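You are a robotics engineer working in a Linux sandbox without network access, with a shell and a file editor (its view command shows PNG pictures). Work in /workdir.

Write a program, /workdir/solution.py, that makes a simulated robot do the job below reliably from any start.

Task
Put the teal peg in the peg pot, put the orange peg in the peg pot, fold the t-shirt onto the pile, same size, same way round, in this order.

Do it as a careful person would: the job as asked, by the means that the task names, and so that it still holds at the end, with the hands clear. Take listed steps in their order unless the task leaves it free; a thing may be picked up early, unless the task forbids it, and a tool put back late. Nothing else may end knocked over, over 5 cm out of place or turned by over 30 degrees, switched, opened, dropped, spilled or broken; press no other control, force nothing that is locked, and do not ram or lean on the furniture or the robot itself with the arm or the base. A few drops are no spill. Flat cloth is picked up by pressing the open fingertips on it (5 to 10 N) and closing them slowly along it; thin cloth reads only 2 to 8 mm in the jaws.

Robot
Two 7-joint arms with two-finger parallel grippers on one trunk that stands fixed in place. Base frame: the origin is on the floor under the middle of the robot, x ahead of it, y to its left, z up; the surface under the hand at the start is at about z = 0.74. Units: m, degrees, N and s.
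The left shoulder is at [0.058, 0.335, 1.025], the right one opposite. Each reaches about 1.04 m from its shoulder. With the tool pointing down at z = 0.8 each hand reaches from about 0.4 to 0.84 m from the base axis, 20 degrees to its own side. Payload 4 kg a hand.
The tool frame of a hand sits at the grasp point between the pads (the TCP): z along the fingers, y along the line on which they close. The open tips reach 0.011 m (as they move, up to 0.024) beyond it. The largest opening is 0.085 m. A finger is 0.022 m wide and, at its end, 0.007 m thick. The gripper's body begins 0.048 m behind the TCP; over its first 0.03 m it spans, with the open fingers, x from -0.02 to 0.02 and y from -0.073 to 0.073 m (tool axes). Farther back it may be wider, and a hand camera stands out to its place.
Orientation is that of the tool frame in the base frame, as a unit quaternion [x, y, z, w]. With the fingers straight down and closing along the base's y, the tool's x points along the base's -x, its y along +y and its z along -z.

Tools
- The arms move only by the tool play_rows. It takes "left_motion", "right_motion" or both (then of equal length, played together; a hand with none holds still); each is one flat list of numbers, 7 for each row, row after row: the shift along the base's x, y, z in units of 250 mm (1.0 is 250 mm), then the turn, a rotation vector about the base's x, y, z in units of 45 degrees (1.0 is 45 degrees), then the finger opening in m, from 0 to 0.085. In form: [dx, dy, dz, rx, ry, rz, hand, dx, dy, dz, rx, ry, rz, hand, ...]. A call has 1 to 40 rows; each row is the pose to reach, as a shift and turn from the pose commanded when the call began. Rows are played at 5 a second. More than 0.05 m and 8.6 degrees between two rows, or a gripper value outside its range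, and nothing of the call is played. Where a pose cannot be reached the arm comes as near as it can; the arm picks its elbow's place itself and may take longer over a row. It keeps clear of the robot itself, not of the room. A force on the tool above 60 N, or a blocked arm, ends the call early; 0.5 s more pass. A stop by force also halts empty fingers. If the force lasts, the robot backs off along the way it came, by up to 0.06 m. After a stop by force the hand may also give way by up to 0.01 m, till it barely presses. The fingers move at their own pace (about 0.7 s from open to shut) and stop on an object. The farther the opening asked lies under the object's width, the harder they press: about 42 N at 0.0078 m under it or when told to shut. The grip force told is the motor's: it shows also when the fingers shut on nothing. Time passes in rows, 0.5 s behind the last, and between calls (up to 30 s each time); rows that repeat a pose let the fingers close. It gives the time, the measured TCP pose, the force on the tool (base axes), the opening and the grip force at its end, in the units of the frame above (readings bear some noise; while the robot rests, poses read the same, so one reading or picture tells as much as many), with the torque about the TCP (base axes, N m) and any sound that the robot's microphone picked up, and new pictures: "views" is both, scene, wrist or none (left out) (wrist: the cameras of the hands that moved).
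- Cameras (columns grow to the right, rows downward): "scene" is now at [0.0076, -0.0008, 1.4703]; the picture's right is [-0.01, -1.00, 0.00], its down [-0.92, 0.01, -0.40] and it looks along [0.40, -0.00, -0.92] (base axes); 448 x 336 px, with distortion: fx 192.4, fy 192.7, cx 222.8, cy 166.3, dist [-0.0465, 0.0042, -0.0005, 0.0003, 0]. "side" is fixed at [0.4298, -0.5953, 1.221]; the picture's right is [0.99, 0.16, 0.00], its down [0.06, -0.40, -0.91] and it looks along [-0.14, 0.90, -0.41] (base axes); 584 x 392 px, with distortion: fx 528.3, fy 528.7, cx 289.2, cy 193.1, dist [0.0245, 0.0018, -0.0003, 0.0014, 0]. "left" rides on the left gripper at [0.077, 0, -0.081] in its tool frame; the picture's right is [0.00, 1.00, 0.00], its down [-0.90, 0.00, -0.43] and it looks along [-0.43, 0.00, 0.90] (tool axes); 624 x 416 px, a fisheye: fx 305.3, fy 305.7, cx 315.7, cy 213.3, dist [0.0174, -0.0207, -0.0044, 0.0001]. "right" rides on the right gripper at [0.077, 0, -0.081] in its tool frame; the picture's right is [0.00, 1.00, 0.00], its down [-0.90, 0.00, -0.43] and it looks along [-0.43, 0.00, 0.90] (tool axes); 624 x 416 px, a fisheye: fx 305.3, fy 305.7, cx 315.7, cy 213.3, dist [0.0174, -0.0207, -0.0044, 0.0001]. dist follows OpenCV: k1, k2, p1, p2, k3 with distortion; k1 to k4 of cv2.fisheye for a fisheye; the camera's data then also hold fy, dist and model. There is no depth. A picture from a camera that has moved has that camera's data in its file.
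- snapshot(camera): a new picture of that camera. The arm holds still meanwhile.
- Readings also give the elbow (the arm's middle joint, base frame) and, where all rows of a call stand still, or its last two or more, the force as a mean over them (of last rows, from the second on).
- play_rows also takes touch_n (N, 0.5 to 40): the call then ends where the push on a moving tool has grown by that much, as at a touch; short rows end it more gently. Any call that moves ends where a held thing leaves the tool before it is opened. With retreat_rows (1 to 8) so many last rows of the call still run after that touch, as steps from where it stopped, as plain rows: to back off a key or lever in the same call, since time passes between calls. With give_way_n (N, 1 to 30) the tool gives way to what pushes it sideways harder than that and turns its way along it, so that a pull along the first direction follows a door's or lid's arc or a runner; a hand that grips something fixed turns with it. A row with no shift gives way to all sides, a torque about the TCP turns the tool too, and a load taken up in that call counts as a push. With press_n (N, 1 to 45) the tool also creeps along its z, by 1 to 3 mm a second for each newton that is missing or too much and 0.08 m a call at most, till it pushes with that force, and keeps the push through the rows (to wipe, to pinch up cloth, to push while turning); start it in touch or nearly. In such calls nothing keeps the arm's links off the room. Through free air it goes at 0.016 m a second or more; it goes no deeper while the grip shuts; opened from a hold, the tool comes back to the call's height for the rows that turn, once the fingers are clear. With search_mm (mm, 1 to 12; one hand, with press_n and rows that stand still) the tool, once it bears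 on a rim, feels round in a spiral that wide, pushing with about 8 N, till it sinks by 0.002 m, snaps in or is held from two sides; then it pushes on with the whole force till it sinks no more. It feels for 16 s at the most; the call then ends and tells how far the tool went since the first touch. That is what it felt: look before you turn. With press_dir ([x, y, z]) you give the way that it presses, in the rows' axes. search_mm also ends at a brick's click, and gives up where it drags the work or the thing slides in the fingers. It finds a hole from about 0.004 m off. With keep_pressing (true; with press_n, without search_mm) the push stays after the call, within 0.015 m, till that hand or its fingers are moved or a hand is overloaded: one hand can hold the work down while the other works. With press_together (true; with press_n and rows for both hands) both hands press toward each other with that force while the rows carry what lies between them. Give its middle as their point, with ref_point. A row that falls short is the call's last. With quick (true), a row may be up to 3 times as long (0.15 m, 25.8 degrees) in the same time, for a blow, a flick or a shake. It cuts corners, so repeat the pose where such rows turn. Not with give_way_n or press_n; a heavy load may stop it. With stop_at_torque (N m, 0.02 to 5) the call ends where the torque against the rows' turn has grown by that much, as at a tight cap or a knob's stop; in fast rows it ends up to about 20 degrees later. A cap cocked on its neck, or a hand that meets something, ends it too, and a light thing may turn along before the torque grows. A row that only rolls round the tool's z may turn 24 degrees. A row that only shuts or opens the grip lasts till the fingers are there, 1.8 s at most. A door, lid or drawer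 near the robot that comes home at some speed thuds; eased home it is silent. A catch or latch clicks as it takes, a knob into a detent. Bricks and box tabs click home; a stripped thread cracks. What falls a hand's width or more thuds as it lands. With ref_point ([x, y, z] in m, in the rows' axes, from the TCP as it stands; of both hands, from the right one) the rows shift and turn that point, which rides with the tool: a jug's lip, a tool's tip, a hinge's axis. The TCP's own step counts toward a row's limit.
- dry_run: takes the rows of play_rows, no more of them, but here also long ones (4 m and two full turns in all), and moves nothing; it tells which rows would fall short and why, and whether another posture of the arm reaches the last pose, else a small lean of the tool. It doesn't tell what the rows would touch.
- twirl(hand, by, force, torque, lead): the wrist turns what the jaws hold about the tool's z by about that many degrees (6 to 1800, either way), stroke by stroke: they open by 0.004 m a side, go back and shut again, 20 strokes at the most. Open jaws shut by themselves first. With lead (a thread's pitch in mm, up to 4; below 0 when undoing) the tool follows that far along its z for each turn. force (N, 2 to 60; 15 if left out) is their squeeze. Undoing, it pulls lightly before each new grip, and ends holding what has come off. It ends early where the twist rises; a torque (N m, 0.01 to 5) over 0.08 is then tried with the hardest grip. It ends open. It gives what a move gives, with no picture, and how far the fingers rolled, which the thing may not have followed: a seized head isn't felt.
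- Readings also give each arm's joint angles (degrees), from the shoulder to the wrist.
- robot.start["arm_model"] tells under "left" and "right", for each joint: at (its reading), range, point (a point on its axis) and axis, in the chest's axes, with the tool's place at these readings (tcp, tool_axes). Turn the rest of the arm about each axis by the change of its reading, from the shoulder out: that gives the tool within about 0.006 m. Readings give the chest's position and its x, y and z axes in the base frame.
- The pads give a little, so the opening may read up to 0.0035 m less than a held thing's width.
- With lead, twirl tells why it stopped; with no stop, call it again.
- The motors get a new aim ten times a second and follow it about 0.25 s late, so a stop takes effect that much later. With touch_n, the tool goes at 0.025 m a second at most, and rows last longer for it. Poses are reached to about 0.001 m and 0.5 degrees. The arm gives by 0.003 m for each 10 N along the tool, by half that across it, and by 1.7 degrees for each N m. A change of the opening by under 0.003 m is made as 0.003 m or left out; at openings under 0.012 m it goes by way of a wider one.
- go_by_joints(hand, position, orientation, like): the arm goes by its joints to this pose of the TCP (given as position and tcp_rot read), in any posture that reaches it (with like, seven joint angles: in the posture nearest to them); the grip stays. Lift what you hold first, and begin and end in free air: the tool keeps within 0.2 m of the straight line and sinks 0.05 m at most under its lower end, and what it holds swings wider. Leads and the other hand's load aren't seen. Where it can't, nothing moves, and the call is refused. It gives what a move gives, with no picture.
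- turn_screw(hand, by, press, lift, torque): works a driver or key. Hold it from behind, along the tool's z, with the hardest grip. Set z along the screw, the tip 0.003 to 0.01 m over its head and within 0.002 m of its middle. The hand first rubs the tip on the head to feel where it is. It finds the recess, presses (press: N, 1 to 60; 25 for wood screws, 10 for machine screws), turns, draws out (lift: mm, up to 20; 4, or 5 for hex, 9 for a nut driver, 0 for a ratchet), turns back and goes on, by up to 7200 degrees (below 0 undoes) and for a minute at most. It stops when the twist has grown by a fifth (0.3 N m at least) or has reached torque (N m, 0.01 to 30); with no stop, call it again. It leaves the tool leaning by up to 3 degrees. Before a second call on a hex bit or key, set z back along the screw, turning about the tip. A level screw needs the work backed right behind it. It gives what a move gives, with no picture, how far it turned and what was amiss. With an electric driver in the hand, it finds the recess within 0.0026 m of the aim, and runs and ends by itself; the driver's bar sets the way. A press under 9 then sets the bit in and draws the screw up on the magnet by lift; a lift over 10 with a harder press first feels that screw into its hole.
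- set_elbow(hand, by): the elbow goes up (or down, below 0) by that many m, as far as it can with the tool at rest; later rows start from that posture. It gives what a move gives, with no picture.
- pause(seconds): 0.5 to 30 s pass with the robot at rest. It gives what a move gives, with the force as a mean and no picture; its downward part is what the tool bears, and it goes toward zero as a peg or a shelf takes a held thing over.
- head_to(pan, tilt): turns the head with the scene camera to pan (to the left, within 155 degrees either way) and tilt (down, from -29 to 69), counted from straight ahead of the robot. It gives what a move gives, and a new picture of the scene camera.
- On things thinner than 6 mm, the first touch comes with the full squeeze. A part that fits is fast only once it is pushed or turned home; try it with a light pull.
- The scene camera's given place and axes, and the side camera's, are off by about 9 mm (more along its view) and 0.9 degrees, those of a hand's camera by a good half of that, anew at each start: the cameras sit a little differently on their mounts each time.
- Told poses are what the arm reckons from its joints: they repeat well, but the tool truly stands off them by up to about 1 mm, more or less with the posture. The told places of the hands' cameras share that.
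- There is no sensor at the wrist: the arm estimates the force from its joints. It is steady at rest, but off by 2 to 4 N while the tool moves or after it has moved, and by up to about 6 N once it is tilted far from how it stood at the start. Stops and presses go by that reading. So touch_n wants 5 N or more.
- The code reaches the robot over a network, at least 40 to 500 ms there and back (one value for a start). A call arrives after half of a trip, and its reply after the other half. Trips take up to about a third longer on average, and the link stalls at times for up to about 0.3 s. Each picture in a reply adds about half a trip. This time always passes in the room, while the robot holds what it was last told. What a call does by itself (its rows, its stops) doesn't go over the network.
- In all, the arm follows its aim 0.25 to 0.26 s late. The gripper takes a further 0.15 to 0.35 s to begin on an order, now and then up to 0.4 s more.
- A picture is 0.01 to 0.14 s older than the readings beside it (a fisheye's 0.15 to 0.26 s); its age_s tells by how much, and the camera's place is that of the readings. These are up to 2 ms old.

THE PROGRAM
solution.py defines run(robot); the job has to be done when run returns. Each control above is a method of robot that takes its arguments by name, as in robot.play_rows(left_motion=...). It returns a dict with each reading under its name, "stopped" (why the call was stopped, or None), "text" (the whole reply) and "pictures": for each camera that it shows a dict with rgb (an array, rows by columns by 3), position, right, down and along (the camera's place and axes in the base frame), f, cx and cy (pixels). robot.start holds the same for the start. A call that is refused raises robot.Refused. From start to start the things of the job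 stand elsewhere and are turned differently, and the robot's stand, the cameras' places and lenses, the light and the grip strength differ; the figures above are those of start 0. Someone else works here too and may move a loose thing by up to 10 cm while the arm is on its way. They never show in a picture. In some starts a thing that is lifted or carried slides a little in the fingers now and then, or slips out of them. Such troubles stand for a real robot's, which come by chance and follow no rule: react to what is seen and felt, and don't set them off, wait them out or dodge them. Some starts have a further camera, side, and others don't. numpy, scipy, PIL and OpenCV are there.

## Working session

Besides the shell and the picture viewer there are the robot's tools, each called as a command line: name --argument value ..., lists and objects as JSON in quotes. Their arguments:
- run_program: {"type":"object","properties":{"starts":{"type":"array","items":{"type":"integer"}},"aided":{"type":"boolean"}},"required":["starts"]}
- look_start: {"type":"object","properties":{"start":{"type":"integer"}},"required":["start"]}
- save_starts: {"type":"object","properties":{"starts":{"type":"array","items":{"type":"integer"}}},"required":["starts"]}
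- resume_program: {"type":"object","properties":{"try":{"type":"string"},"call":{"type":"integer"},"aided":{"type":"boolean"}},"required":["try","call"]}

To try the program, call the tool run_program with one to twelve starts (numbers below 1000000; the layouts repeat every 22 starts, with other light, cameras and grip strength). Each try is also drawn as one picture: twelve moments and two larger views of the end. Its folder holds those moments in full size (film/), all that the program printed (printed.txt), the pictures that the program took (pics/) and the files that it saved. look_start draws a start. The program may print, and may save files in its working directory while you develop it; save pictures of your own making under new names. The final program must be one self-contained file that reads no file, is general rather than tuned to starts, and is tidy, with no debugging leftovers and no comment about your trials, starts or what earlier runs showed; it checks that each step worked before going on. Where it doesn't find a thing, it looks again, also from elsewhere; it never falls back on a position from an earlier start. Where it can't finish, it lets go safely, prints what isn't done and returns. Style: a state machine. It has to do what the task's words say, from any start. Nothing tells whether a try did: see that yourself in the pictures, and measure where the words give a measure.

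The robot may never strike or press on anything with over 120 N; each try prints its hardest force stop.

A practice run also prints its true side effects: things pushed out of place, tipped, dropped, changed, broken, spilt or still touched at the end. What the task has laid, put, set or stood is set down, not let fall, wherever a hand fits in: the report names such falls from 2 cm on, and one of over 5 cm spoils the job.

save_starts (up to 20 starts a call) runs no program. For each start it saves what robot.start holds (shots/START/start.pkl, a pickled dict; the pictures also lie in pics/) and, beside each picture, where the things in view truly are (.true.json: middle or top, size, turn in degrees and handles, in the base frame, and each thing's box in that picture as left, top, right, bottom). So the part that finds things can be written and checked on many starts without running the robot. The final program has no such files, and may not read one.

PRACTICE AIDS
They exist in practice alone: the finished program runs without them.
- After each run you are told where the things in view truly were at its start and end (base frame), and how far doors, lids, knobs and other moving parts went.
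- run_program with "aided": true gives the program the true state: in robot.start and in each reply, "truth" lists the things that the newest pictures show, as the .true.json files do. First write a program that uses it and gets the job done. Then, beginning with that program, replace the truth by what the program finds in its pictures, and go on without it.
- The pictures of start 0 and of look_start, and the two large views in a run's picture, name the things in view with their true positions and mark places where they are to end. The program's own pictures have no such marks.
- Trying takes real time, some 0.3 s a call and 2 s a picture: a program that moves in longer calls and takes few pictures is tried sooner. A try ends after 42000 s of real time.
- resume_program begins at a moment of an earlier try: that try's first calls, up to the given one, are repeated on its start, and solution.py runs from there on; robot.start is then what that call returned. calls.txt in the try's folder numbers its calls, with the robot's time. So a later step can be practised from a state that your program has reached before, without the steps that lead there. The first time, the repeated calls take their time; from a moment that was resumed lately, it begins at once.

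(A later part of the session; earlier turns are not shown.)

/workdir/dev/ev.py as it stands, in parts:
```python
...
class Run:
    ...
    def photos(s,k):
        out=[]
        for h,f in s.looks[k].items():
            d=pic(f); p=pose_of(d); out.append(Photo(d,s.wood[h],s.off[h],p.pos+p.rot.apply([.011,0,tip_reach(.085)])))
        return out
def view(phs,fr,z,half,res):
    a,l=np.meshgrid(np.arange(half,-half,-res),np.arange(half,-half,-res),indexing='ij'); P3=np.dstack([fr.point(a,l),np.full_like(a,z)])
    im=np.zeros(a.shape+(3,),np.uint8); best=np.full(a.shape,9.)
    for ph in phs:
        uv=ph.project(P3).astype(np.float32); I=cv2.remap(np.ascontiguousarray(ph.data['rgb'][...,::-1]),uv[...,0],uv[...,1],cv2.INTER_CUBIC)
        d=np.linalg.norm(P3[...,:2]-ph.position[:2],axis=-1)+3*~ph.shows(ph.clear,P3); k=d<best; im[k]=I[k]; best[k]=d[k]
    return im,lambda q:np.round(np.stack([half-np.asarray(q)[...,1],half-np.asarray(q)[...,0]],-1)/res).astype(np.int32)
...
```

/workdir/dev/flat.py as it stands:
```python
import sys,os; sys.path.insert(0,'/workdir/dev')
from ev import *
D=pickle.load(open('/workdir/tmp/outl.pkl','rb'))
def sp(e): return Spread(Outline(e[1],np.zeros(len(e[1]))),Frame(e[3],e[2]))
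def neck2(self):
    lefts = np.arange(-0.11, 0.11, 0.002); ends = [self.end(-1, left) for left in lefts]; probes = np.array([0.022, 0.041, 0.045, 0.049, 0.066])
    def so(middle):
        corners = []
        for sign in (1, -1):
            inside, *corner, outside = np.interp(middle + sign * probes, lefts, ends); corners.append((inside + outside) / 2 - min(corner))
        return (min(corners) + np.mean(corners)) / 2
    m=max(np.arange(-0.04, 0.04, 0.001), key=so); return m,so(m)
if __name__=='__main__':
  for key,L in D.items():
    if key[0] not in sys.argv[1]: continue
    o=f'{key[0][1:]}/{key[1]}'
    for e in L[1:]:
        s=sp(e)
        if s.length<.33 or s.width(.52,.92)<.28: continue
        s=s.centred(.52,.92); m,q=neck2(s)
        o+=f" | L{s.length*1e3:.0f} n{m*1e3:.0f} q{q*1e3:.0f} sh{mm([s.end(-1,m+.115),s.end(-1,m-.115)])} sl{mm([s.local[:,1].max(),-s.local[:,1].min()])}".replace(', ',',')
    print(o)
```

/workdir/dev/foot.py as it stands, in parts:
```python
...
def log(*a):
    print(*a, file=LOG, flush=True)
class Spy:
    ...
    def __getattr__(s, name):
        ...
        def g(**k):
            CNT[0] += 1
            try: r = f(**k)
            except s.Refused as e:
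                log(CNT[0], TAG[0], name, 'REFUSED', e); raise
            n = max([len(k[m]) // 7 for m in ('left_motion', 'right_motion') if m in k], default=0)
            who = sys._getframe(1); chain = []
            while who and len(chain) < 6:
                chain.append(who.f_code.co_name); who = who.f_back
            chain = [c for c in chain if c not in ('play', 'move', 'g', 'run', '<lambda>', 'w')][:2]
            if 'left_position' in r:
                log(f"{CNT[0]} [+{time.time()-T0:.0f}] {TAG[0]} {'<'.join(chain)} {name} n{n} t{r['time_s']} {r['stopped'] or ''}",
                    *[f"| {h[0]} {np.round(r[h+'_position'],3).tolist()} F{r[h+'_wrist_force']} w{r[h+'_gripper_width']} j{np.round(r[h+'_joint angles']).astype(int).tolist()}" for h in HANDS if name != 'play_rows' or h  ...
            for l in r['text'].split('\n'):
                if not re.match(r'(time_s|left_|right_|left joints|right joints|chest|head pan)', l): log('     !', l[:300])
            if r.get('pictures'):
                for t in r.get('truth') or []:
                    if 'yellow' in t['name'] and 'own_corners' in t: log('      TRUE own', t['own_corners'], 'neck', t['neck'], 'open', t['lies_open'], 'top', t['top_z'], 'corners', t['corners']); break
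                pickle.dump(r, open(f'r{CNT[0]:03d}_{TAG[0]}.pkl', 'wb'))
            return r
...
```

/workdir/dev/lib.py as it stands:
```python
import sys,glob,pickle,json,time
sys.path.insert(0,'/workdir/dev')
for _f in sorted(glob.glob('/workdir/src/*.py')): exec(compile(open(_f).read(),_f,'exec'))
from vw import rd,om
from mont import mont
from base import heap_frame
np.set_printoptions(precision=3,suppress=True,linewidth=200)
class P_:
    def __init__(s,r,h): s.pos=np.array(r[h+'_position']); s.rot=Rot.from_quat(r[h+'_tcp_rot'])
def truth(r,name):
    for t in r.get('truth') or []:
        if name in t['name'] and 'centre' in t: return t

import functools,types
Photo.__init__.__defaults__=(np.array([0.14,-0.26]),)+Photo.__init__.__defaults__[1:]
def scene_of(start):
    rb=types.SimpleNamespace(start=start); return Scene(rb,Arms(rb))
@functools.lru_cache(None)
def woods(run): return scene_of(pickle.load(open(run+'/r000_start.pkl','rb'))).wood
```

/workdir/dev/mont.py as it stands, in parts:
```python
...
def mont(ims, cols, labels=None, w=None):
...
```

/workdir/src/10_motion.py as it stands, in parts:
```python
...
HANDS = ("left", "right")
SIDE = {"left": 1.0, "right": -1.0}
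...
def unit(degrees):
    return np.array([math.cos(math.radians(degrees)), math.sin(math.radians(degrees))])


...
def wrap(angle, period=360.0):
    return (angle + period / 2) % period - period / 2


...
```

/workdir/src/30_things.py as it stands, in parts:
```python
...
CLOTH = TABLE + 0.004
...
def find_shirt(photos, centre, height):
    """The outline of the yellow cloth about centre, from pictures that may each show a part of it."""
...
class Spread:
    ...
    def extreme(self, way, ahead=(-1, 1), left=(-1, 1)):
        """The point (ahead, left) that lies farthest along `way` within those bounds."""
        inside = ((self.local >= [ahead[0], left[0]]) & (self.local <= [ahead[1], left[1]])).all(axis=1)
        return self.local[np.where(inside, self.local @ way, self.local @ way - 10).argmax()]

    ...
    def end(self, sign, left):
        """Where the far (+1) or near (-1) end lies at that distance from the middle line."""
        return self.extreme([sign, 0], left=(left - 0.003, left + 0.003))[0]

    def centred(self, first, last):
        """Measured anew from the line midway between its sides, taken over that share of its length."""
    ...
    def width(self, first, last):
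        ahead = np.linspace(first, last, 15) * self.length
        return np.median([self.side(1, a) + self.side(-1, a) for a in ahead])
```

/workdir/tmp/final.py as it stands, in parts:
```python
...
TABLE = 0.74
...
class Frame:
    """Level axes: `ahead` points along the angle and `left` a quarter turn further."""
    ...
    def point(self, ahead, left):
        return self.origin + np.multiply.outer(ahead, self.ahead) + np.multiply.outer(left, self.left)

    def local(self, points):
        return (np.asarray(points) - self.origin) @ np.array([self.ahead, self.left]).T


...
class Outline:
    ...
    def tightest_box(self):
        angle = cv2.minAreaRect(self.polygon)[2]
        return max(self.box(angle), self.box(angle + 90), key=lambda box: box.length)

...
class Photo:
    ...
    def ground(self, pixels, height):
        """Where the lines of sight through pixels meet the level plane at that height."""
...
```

View /workdir/runs/022_start333/film.png

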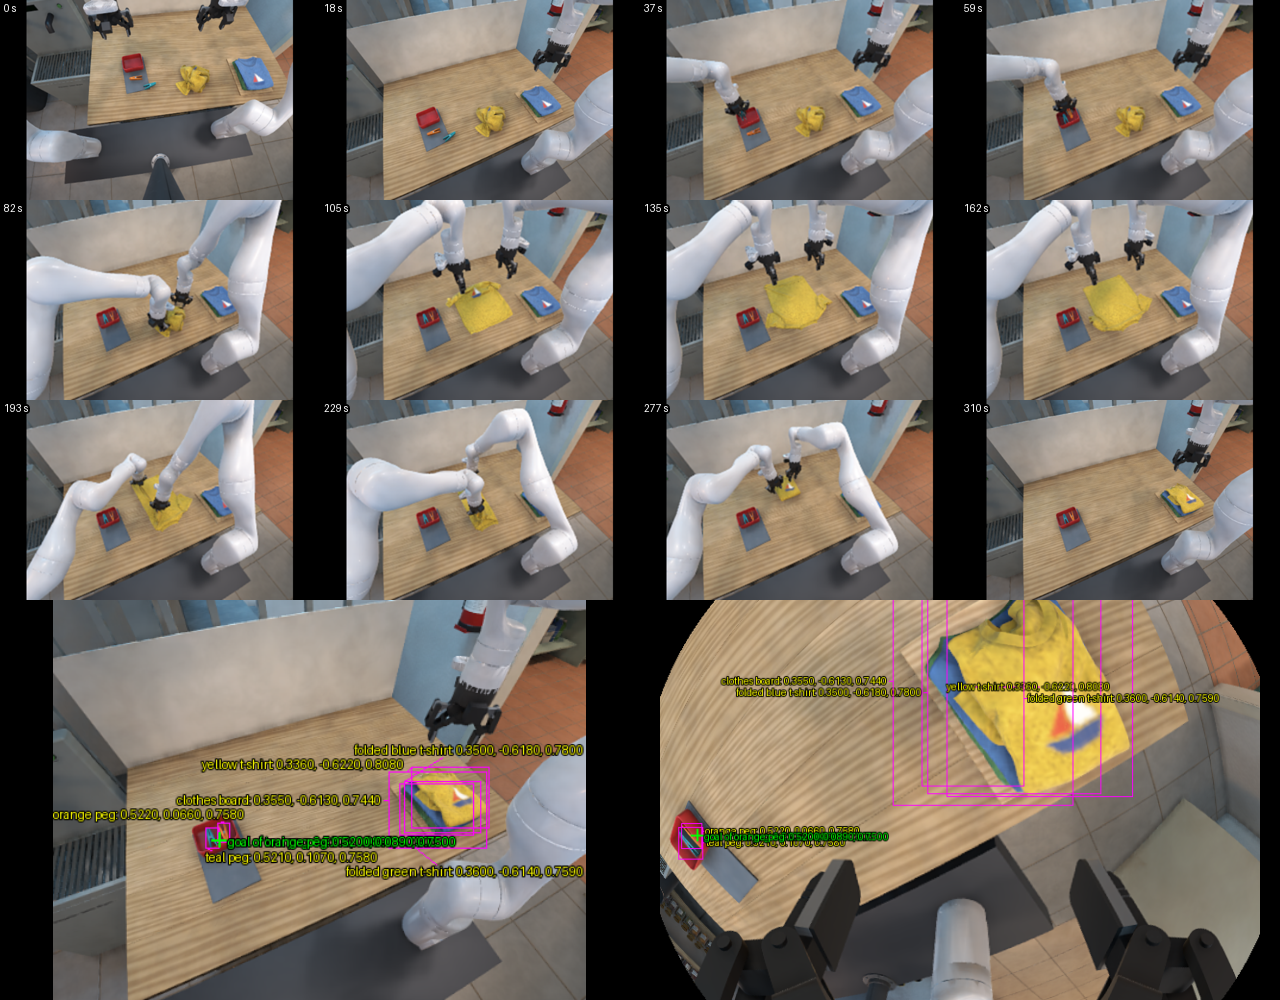

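```bash
cd /workdir; python - <<'EOF'
import sys; sys.path.insert(0,'/workdir/dev')
from ev import *
R=Run('022',337); ims=[];lab=[]
for k in (114,121):
    phs=R.photos(k); c=np.mean([p.ground([[p.data['cx'],p.data['cy']*.6]],TABLE)[0] for p in phs],0); o=find_shirt(phs,c,CLOTH)
    c=o.centre-[.11*(k==114),0]
    for ph in phs: ims.append(view([ph],Frame(c,0),.755,.15,.0007)[0]); lab.append(str(k))
ks=[k for k in R.looks if k>125 and 'right' in R.looks[k]]
for k in ks[-2:]:
    phs=R.photos(k); ims.append(view(phs,Frame(np.array([.545,-.566]),-26),.81,.15,.0007)[0]); lab.append(str(k))
cv2.imwrite('/workdir/tmp/a.png',mont(ims,3,lab))
EOF
sed -n "/== fold_across/,/== finish/p" runs/022_start337/log.txt | sed -E 's/ j\[[^]]*\]//g; s/\[\+[0-9]+\] //; s/play_rows //' | cut -c1-230
```

```text
== fold_across
86 fold_across pinch<pinch n25 t275.4  | l [0.347, -0.056, 0.793] F[0.8, 2.2, 1.9] w0.0395 | r [0.335, -0.203, 0.794] F[-0.8, 0.3, 1.2] w0.0403
87 fold_across pinch<pinch n2 t276.4  | l [0.348, -0.056, 0.766] F[0.9, 3.4, 6.8] w0.04 | r [0.335, -0.202, 0.766] F[-0.6, 0.1, 6.8] w0.0403
88 fold_across pinch<pinch n2 t282.2  | l [0.349, -0.057, 0.768] F[1.0, 2.2, 11.7] w0.0017 | r [0.338, -0.202, 0.767] F[2.5, 0.8, 13.6] w0.0048
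    PINCH {'tag': 'fold_across', 'call': 86, 'hands': {'left': ([0.346, -0.0605, 0.7397], 84.5, 0.04, 0.0017), 'right': ([0.3354, -0.1974, 0.7397], 84.5, 0.04, 0.0048)}}
89 fold_across carry<carry n16 t286.0  | l [0.74, -0.092, 0.785] F[-0.6, 2.8, 2.1] w0.0017 | r [0.728, -0.24, 0.787] F[-2.0, 0.2, 0.9] w0.0048
90 fold_across release<fold_across n6 t288.5  | l [0.786, -0.093, 0.836] F[0.3, 2.4, 2.1] w0.0297 | r [0.777, -0.245, 0.836] F[-0.4, 0.0, -1.1] w0.0297
91 fold_across look<spread n27 t294.5  | l [0.629, -0.024, 1.018] F[-0.8, 1.0, 1.3] w0.0829 | r [0.63, -0.278, 1.018] F[1.2, -1.2, -1.1] w0.0851
      TRUE own [[0.743, -0.155, 0.751], [0.75, -0.19, 0.749], [0.645, -0.147, 0.747], [0.757, -0.137, 0.742]] neck [0.795, -0.156, 0.742] open 0.27 top 0.791 corners [[0.572, -0.221, 0.757], [0.784, -0.219, 0.751], [0.815, -0.063,
    spread {'origin': [0.5746, -0.1513], 'angle': -5.5} len 0.245 area 0.0389
== stack
92 stack rest<make_way_for n15 t299.1  | l [0.351, 0.519, 1.06] F[-1.0, 1.1, 0.2] w0.0829
93 stack look<close_in n11 t301.9  | r [0.534, -0.56, 1.065] F[-0.5, 0.2, -0.6] w0.0851
      TRUE own [[0.743, -0.155, 0.751], [0.75, -0.19, 0.749], [0.645, -0.147, 0.747], [0.757, -0.137, 0.742]] neck [0.795, -0.156, 0.742] open 0.27 top 0.791 corners [[0.572, -0.221, 0.757], [0.784, -0.219, 0.751], [0.815, -0.063,
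    search pile {'origin': [0.5475, -0.5684], 'angle': -25.6} 0.217 0.18
94 stack pinch<pinch n18 t308.0  | l [0.662, -0.072, 0.796] F[0.6, 2.8, 2.2] w0.0493 | r [0.706, -0.239, 0.796] F[-0.7, -0.9, 0.3] w0.0507
95 stack pinch<pinch n2 t309.0  | l [0.662, -0.072, 0.766] F[0.5, 2.3, 2.6] w0.0493 | r [0.706, -0.239, 0.767] F[-0.9, 0.4, 2.2] w0.0507
96 stack pinch<pinch n8 t311.2  | l [0.669, -0.09, 0.767] F[-1.4, 6.3, 8.5] w0.0059 | r [0.704, -0.222, 0.768] F[0.1, -3.0, 11.0] w0.0048
97 stack pinch<pinch n4 t312.6  | r [0.704, -0.235, 0.781] F[-1.3, 1.0, 0.3] w0.0549
98 stack pinch<pinch n2 t313.6  | r [0.704, -0.235, 0.767] F[0.0, 0.8, 4.2] w0.0549
99 stack pinch<pinch n8 t315.8  | r [0.702, -0.216, 0.768] F[0.4, -4.1, 11.6] w0.0073
    PINCH {'tag': 'stack', 'call': 94, 'hands': {'left': ([0.6632, -0.0757, 0.7415], 194.5, 0.05, 0.0059), 'right': ([0.7031, -0.2304, 0.7415], 194.5, 0.055, 0.0073)}}
    SHORT 0.0 20 left
100 stack carry<carry n21 t320.8  | l [0.536, -0.486, 0.923] F[1.1, 3.2, 1.7] w0.0053 | r [0.528, -0.628, 0.931] F[0.0, 0.7, -1.4] w0.0067
101 stack carry<carry n7 t322.8  | l [0.537, -0.486, 0.815] F[-1.3, 3.2, 3.8] w0.0053 | r [0.528, -0.628, 0.822] F[-1.8, -0.3, 3.8] w0.0067
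102 stack release<carry_over n6 t325.0  | l [0.542, -0.427, 0.875] F[0.1, 3.8, 1.6] w0.03 | r [0.522, -0.687, 0.88] F[0.3, -0.1, -1.6] w0.0297
== straighten
103 straighten rest<make_way_for n25 t331.4  | l [0.35, 0.519, 1.059] F[0.2, 2.0, 3.3] w0.0832
104 straighten look<on_pile n9 t333.9  | r [0.538, -0.564, 1.084] F[0.5, -1.3, -0.5] w0.0851
      TRUE own [[0.592, -0.574, 0.801], [0.587, -0.608, 0.801], [0.512, -0.55, 0.798], [0.598, -0.559, 0.793]] neck [0.59, -0.602, 0.792] open 0.23 top 0.848 corners [[0.418, -0.587, 0.811], [0.619, -0.645, 0.793], [0.656, -0.515,
    SHIFT [-0.0057, -0.012]
105 straighten pinch<pinch n6 t335.9  | r [0.508, -0.628, 0.85] F[-0.2, -0.6, 0.3] w0.0496
106 straighten pinch<pinch n2 t336.9  | r [0.509, -0.627, 0.82] F[-1.0, -1.1, 5.0] w0.0501
107 straighten pinch<pinch n8 t339.6  | r [0.519, -0.609, 0.821] F[-0.8, 0.4, 9.8] w0.0081
    PINCH {'tag': 'straighten', 'call': 105, 'hands': {'right': ([0.5099, -0.6233, 0.7955], 154.4, 0.05, 0.0081)}}
108 straighten carry<carry n6 t341.4  | r [0.509, -0.626, 0.822] F[-0.1, 0.2, 3.5] w0.0073
109 straighten release<pull n6 t343.8  | r [0.483, -0.68, 0.88] F[-0.3, -0.4, -1.2] w0.0305
== straighten
110 straighten look<on_pile n8 t346.7  | r [0.537, -0.565, 1.084] F[-0.5, 0.1, 0.1] w0.0851
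      TRUE own [[0.594, -0.573, 0.802], [0.581, -0.622, 0.796], [0.509, -0.555, 0.796], [0.598, -0.558, 0.793]] neck [0.595, -0.612, 0.792] open 0.24 top 0.851 corners [[0.414, -0.599, 0.8], [0.616, -0.659, 0.794], [0.657, -0.519,
    STACKED True
== finish
```

View /workdir/tmp/a.png

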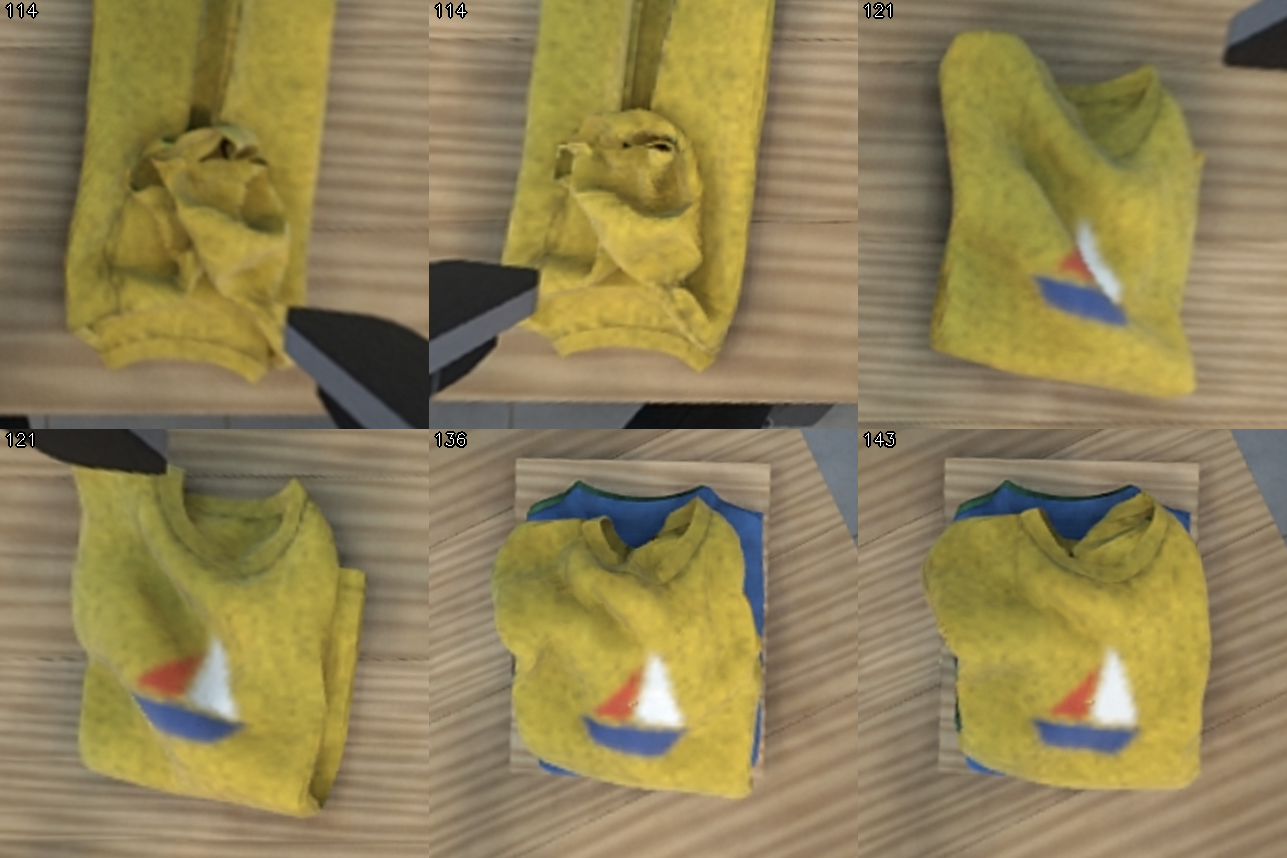

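```bash
cd /workdir; cat > dev/xgrip.py <<'EOF'
# the near end of the strip with the cross fold's grips drawn in
import sys,re; sys.path.insert(0,'/workdir/dev')
from ev import *
ims=[];lab=[]
for b,n in eval(sys.argv[1]):
    R=Run(b,n); L=open(R.dir+'/log.txt').read().split('\n')
    P=eval([l for l in L if 'PINCH' in l and 'fold_across' in l][0].split('PINCH')[1])['hands']
    two=[k for k in R.looks if k and len(R.looks[k])==2]; pick=None
    for k in two:
        phs=R.photos(k); c=np.mean([p.ground([[p.data['cx'],p.data['cy']*.6]],TABLE)[0] for p in phs],0); o=find_shirt(phs,c,CLOTH)
        bx=o and o.tightest_box()
        if bx and bx.length>.39 and bx.width<.22: pick=phs
    G=np.array([P[h][0][:2] for h in HANDS]); ang=P['left'][1]-90; ang=wrap(ang,180); fr=Frame(G.mean(0)+unit(ang)*.06,ang)
    im,px=view(pick,fr,.746,.11,.0007)
    for h,g in zip(HANDS,G):
        for s in (-1,1):
            q=fr.local(g)+np.array([[s*P[h][2]/2,-.011],[s*P[h][2]/2,.011]]); cv2.polylines(im,[px(q)],False,(0,0,255),1)
    ims.append(im); lab.append(f"{n} {P['left'][3]*1e3:.1f} {P['right'][3]*1e3:.1f}")
cv2.imwrite('/workdir/tmp/a.png',mont(ims,4,lab))
EOF
python dev/xgrip.py "[('019',210),('019',311),('019',318),('019',329),('022',333),('022',337),('022',342),('022',345),('022',348),('022',339),('022',330),('022',340),('022',343),('022',347),('022',350),('022',351)]"
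```

```text
(no output)
```

View /workdir/tmp/a.png

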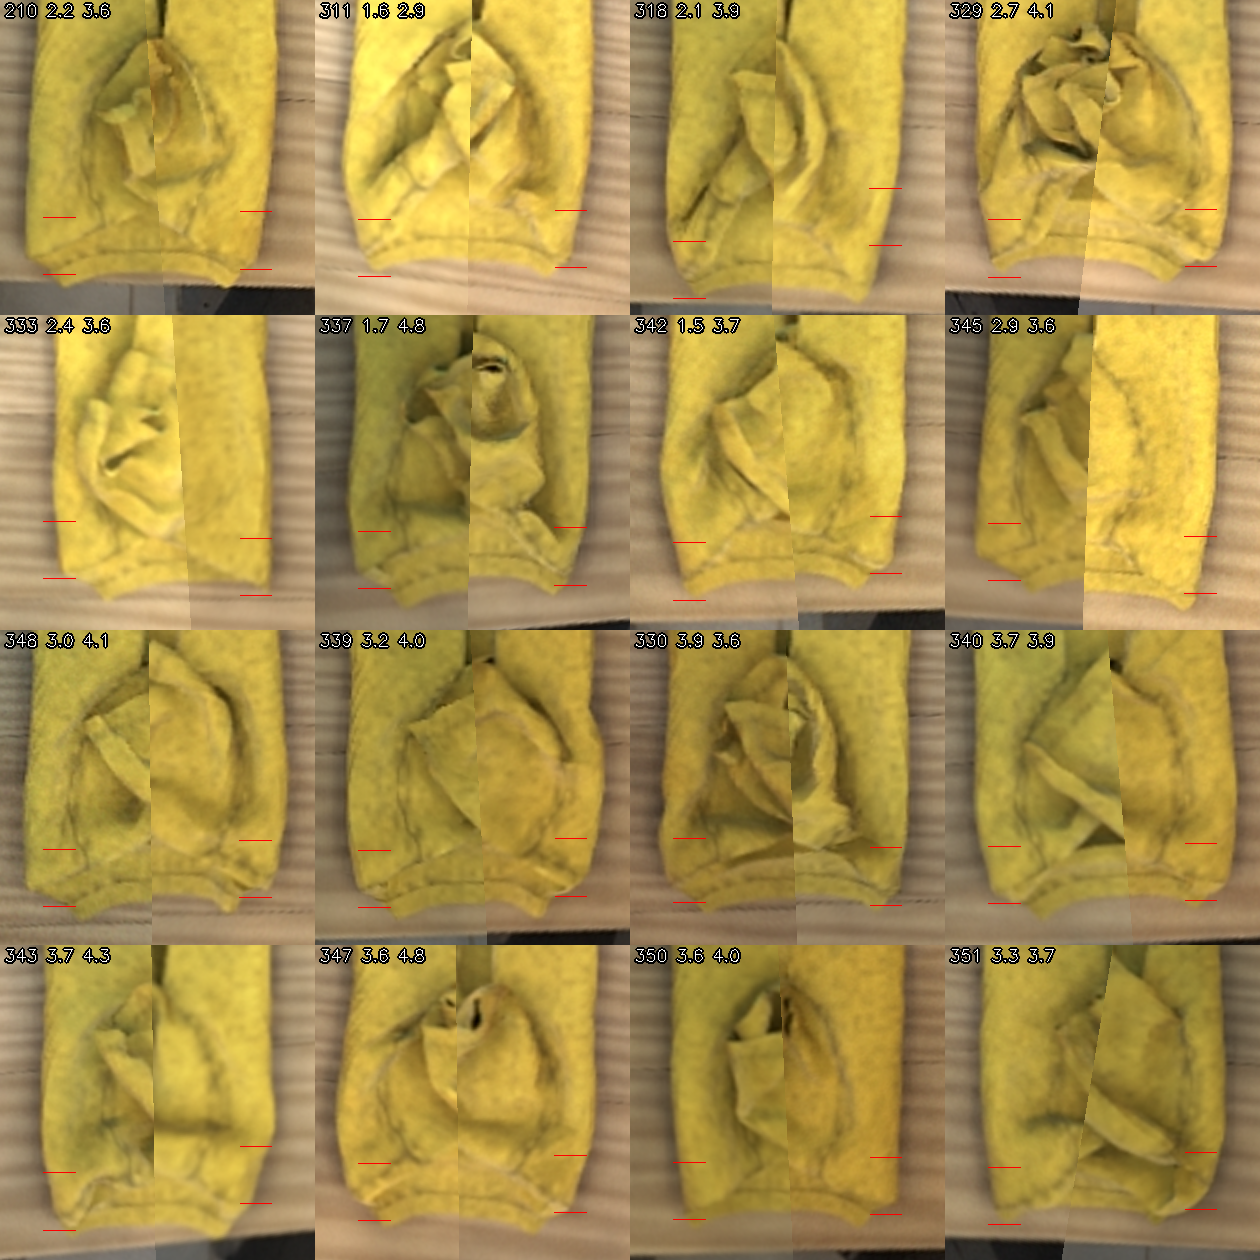

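```bash
cd /workdir; cat > dev/sleeves.py <<'EOF'
# close-ups of a sleeve through the two-handed looks
import sys,re; sys.path.insert(0,'/workdir/dev')
from flat import *
ims=[];lab=[]
for b,n,side in eval(sys.argv[1]):
    R=Run(b,n); L=D[b,n]; row=[]
    for i,e in enumerate(L):
        s=sp(e)
        if i and (s.length<.33 or s.width(.52,.92)<.28): continue
        p=s.frame.point(*s.extreme([0,side]))-side*s.frame.left*.04
        ph=[q for q,h in zip(R.photos(e[0]),R.looks[e[0]]) if SIDE[h]==side]
        row.append((view(ph,Frame(p,s.frame.angle),.748,.09,.00057)[0],f'{n} {side} #{i}'))
    row=row[:4]+[(row[0][0]*0,'')]*(4-len(row))
    ims+=[r[0] for r in row]; lab+=[r[1] for r in row]
cv2.imwrite('/workdir/tmp/a.png',mont(ims,4,lab))
EOF
python dev/sleeves.py "[('022',337,1),('022',337,-1),('022',330,1),('022',339,1)]"
```

```text
(no output)
```

View /workdir/tmp/a.png

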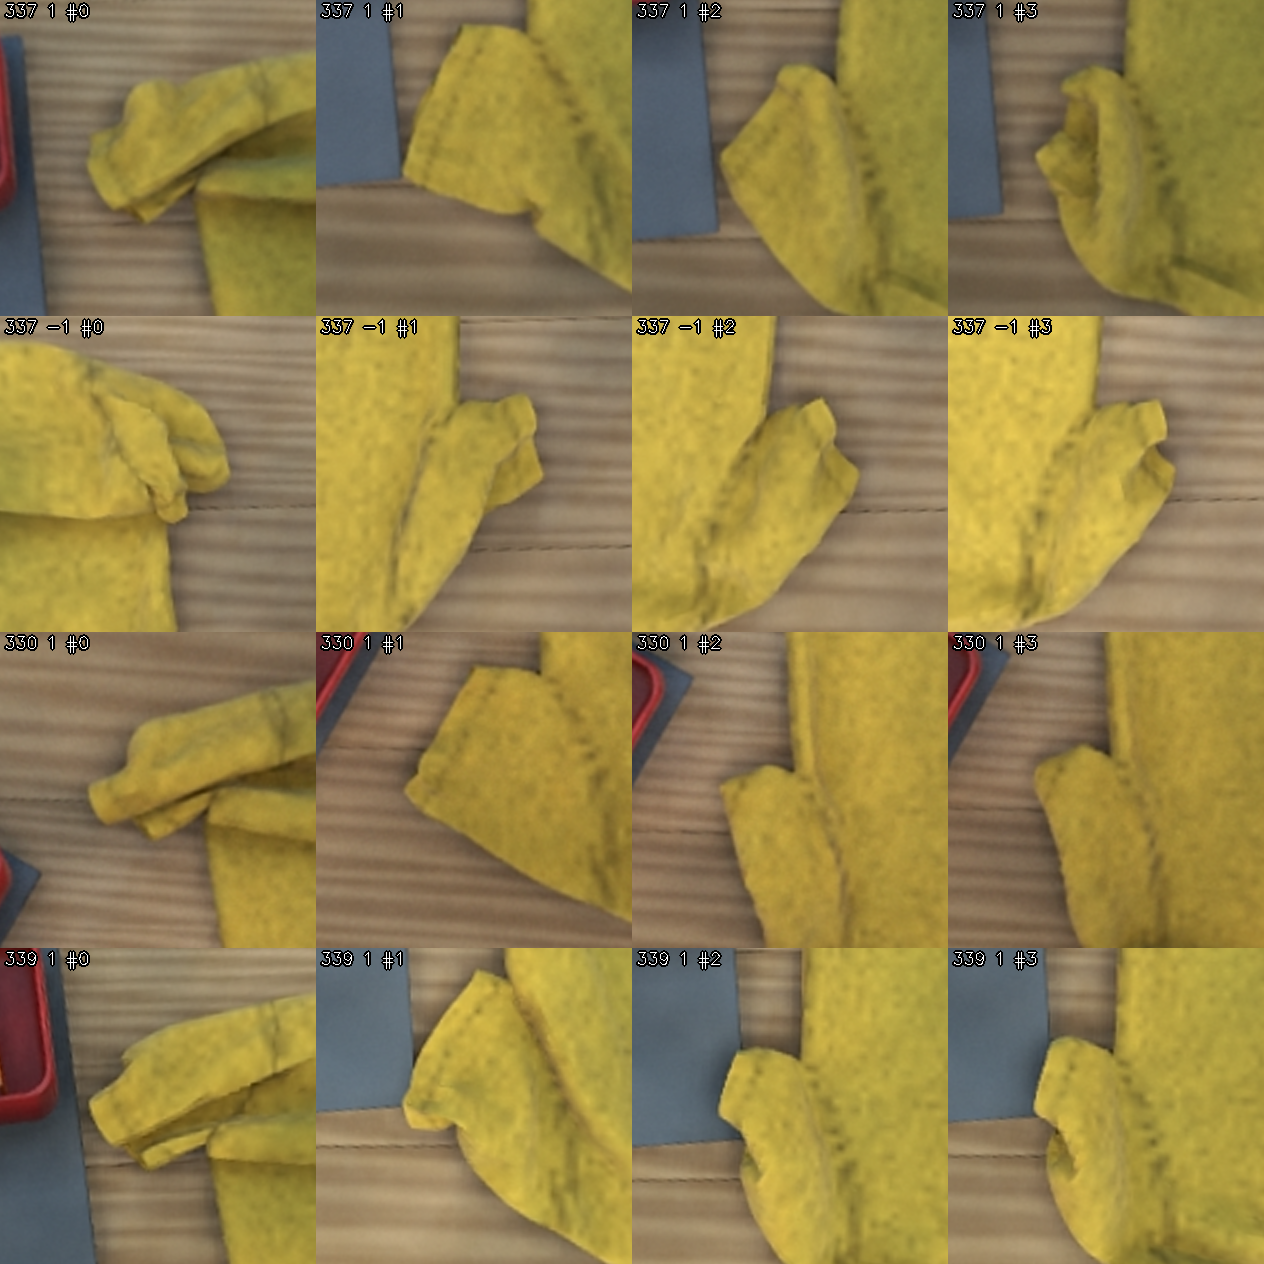

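```bash
cd /workdir; cat > dev/scoops.py <<'EOF'
import sys,re; sys.path.insert(0,'/workdir/dev')
from ev import *
ims=[];lab=[];allw=[]
for d in sorted(glob.glob('/workdir/runs/0[12]*_start*')):
    b,n=os.path.basename(d).split('_start')
    if b<'013' or not os.path.exists(d+'/log.txt'): continue
    L=[l for l in open(d+'/log.txt') if re.match(r'\d+ \[\+\d+\] stack pinch<pinch',l)]
    if len(L)<3: continue
    w=[float(x) for x in re.findall(r' w([0-9.]+)',L[2])]; P=np.array([eval(x) for x in re.findall(r'\| [lr] (\[[^]]*\])',L[1])])
    if len(w)<2: continue
    allw.append((b,n,w))
    if min(w)<.0056:
        R=Run(b,int(n)); k=[k for k in R.looks if k and len(R.looks[k])==2]
        for kk in k:
            phs=R.photos(kk); o=find_shirt(phs,P.mean(0)[:2],CLOTH)
            if o and o.tightest_box().length<.29 and o.tightest_box().width<.23 and o.area<.05 and kk>60: break
        fr=Frame(P.mean(0)[:2],0); im,px=view(phs,fr,.755,.15,.00096)
        for p in P: cv2.circle(im,tuple(px(fr.local(p[:2])).tolist()),3,(0,0,255),-1)
        ims.append(im); lab.append(f'{b}/{n} {w[0]*1e3:.1f} {w[1]*1e3:.1f}')
print(len(allw),sorted(round(x*1e3,1) for a in allw for x in a[2]))
cv2.imwrite('/workdir/tmp/a.png',mont(ims,4,lab))
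EOF
python dev/scoops.py
```

```text
51 [2.8, 3.2, 3.5, 3.6, 4.0, 4.1, 4.4, 4.8, 4.8, 4.9, 5.1, 5.1, 5.2, 5.3, 5.9, 5.9, 6.0, 6.1, 6.2, 6.4, 6.4, 6.4, 6.4, 6.4, 6.4, 6.4, 6.4, 6.4, 6.5, 6.5, 6.5, 6.5, 6.5, 6.5, 6.7, 6.7, 6.7, 6.7, 6.7, 6.8, 6.8, 6.8, 6.8, 6.8, 6.8, 6.8, 6.8, 6.8, 6.8, 6.8, 6.8, 6.8, 6.9, 6.9, 6.9, 6.9, 6.9, 7.0, 7.1, 7.1, 7.1, 7.1, 7.2, 7.2, 7.2, 7.2, 7.2, 7.2, 7.2, 7.2, 7.2, 7.3, 7.3, 7.3, 7.3, 7.4, 7.5, 7.6, 7.6, 7.6, 7.6, 7.6, 7.6, 7.6, 7.6, 7.6, 7.6, 7.6, 7.7, 7.7, 7.8, 7.8, 7.8, 7.8, 7.9, 8.0, 8.0, 8.0, 8.1, 8.4, 8.6, 8.8]
```

View /workdir/tmp/a.png

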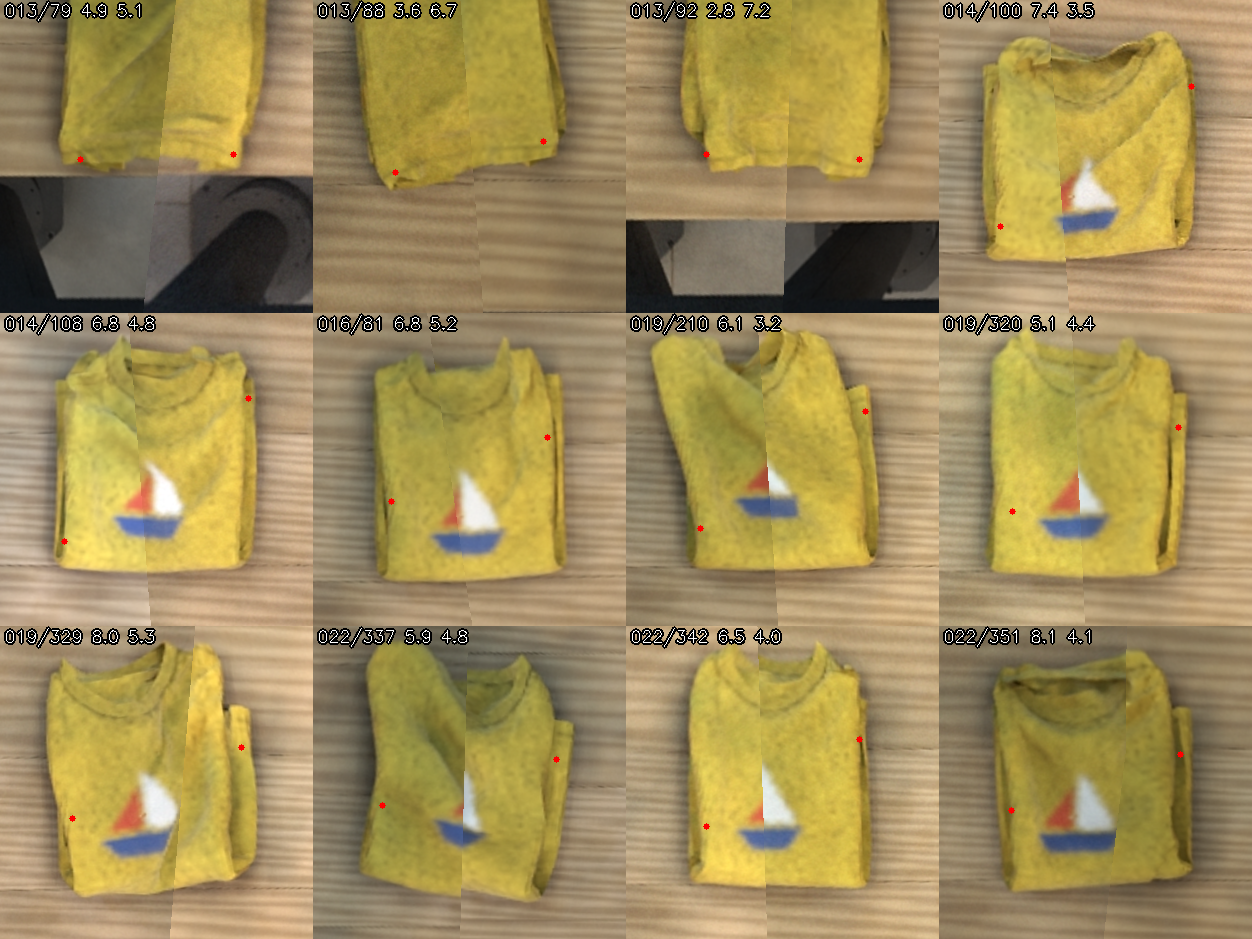

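```bash
cd /workdir; cat > dev/ends.py <<'EOF'
import sys,re; sys.path.insert(0,'/workdir/dev')
from flat import *
for key,L in D.items():
    if key[0] not in ('019','022'): continue
    S=[sp(e) for e in L]; st=[s for s in S[2:] if s.length>.39 and s.span<.22]
    if not st: continue
    s=st[-1].centred(.15,.9); log=open(f'/workdir/runs/{key[0]}_start{key[1]}/log.txt').read().split('\n')
    P=eval([l for l in log if 'PINCH' in l and 'fold_across' in l][0].split('PINCH')[1])['hands']
    print(key[1],*[f"| w{P[h][3]*1e3:.1f} {mm([s.end(-1,SIDE[h]*l) for l in (.045,.055,.061,.065,.069,.073,.077,.081)])} side {mm([s.side(SIDE[h],a) for a in (.03,.05)])}".ljust(62) for h in HANDS])
EOF
python dev/ends.py
```

```text
200 | w3.7 [2, 0, 4, 8, 15, 20, 33, 49] side [74, 79]              | w3.7 [8, 5, 8, 12, 17, 21, 23, 25] side [82, 84]            
204 | w6.4 [0, 4, 12, 16, 19, 20, 21, 25] side [80, 88]            | w3.2 [5, 1, 1, 6, 10, 14, 17, 23] side [80, 85]             
210 | w2.2 [2, 0, 2, 8, 11, 10, 10, 12] side [90, 90]              | w3.6 [0, 7, 11, 12, 13, 17, 27, 58] side [74, 77]           
311 | w1.6 [6, 4, 2, 1, 1, 3, 8, 17] side [83, 88]                 | w2.9 [0, 3, 3, 5, 8, 27, 48, 67] side [71, 75]              
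313 | w4.9 [8, 6, 6, 2, 0, 0, 15, 22] side [81, 85]                | w4.2 [7, 8, 15, 18, 20, 22, 24, 27] side [79, 81]           
317 | w3.3 [0, 11, 15, 17, 18, 21, 61, 103] side [73, 74]          | w3.7 [15, 11, 9, 9, 12, 17, 44, 62] side [72, 76]           
318 | w2.1 [7, 4, 4, 4, 9, 16, 22, 31] side [79, 83]               | w3.9 [0, 1, 12, 21, 43, 57, 73, 98] side [63, 69]           
319 | w4.0 [12, 10, 10, 11, 11, 12, 19, 22] side [85, 87]          | w3.2 [0, 6, 11, 14, 34, 46, 62, 85] side [65, 73]           
320 | w4.4 [10, 8, 7, 10, 15, 16, 19, 25] side [81, 87]            | w4.1 [0, 8, 14, 16, 19, 19, 24, 32] side [78, 85]           
326 | w4.7 [12, 9, 6, 6, 7, 11, 16, 20] side [89, 89]              | w4.0 [0, 6, 12, 15, 23, 37, 56, 72] side [69, 74]           
328 | w4.0 [7, 3, 3, 4, 11, 15, 20, 26] side [80, 83]              | w3.2 [2, 0, 4, 8, 10, 11, 14, 29] side [79, 79]             
329 | w2.7 [10, 8, 5, 2, 1, 2, 6, 18] side [81, 86]                | w4.1 [9, 2, 6, 8, 8, 8, 11, 13] side [85, 88]               
330 | w3.9 [2, 0, 1, 5, 9, 12, 16, 19] side [86, 90]               | w3.6 [8, 5, 6, 9, 10, 11, 16, 26] side [79, 83]             
333 | w2.4 [5, 11, 13, 14, 15, 21, 66, 0] side [71, 72]            | w3.6 [9, 8, 6, 6, 4, 4, 6, 0] side [77, 75]                 
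337 | w1.7 [2, 11, 13, 9, 9, 11, 13, 16] side [83, 88]             | w4.8 [2, 0, 1, 4, 11, 26, 35, 52] side [73, 79]             
339 | w3.2 [4, 4, 7, 10, 13, 18, 20, 23] side [81, 85]             | w4.0 [0, 6, 16, 18, 20, 21, 24, 28] side [82, 87]           
340 | w3.7 [1, 9, 11, 13, 16, 16, 19, 27] side [79, 84]            | w3.9 [15, 11, 10, 10, 17, 18, 19, 19] side [88, 93]         
342 | w1.5 [5, 1, 0, 0, 1, 6, 20, 35] side [77, 83]                | w3.7 [4, 7, 14, 18, 21, 22, 28, 57] side [75, 77]           
343 | w3.7 [6, 1, 1, 2, 9, 15, 25, 48] side [75, 79]               | w4.3 [0, 14, 17, 21, 28, 45, 55, 66] side [67, 73]          
345 | w2.9 [3, 6, 13, 16, 18, 21, 22, 25] side [87, 89]            | w3.6 [2, 0, 2, 5, 8, 30, 52, 71] side [70, 74]              
347 | w3.6 [6, 2, 2, 3, 8, 13, 17, 19] side [88, 94]               | w4.8 [8, 11, 14, 14, 15, 22, 37, 46] side [73, 81]          
348 | w3.0 [1, 0, 7, 10, 13, 15, 17, 18] side [92, 92]             | w4.1 [6, 6, 15, 19, 21, 21, 22, 25] side [83, 87]           
350 | w3.6 [5, 3, 5, 9, 10, 11, 36, 62] side [73, 75]              | w4.0 [1, 0, 6, 10, 13, 13, 15, 22] side [78, 77]            
351 | w3.3 [9, 5, 2, 3, 5, 7, 15, 38] side [77, 79]                | w3.7 [3, 8, 10, 12, 14, 19, 24, 36] side [77, 84]           
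```

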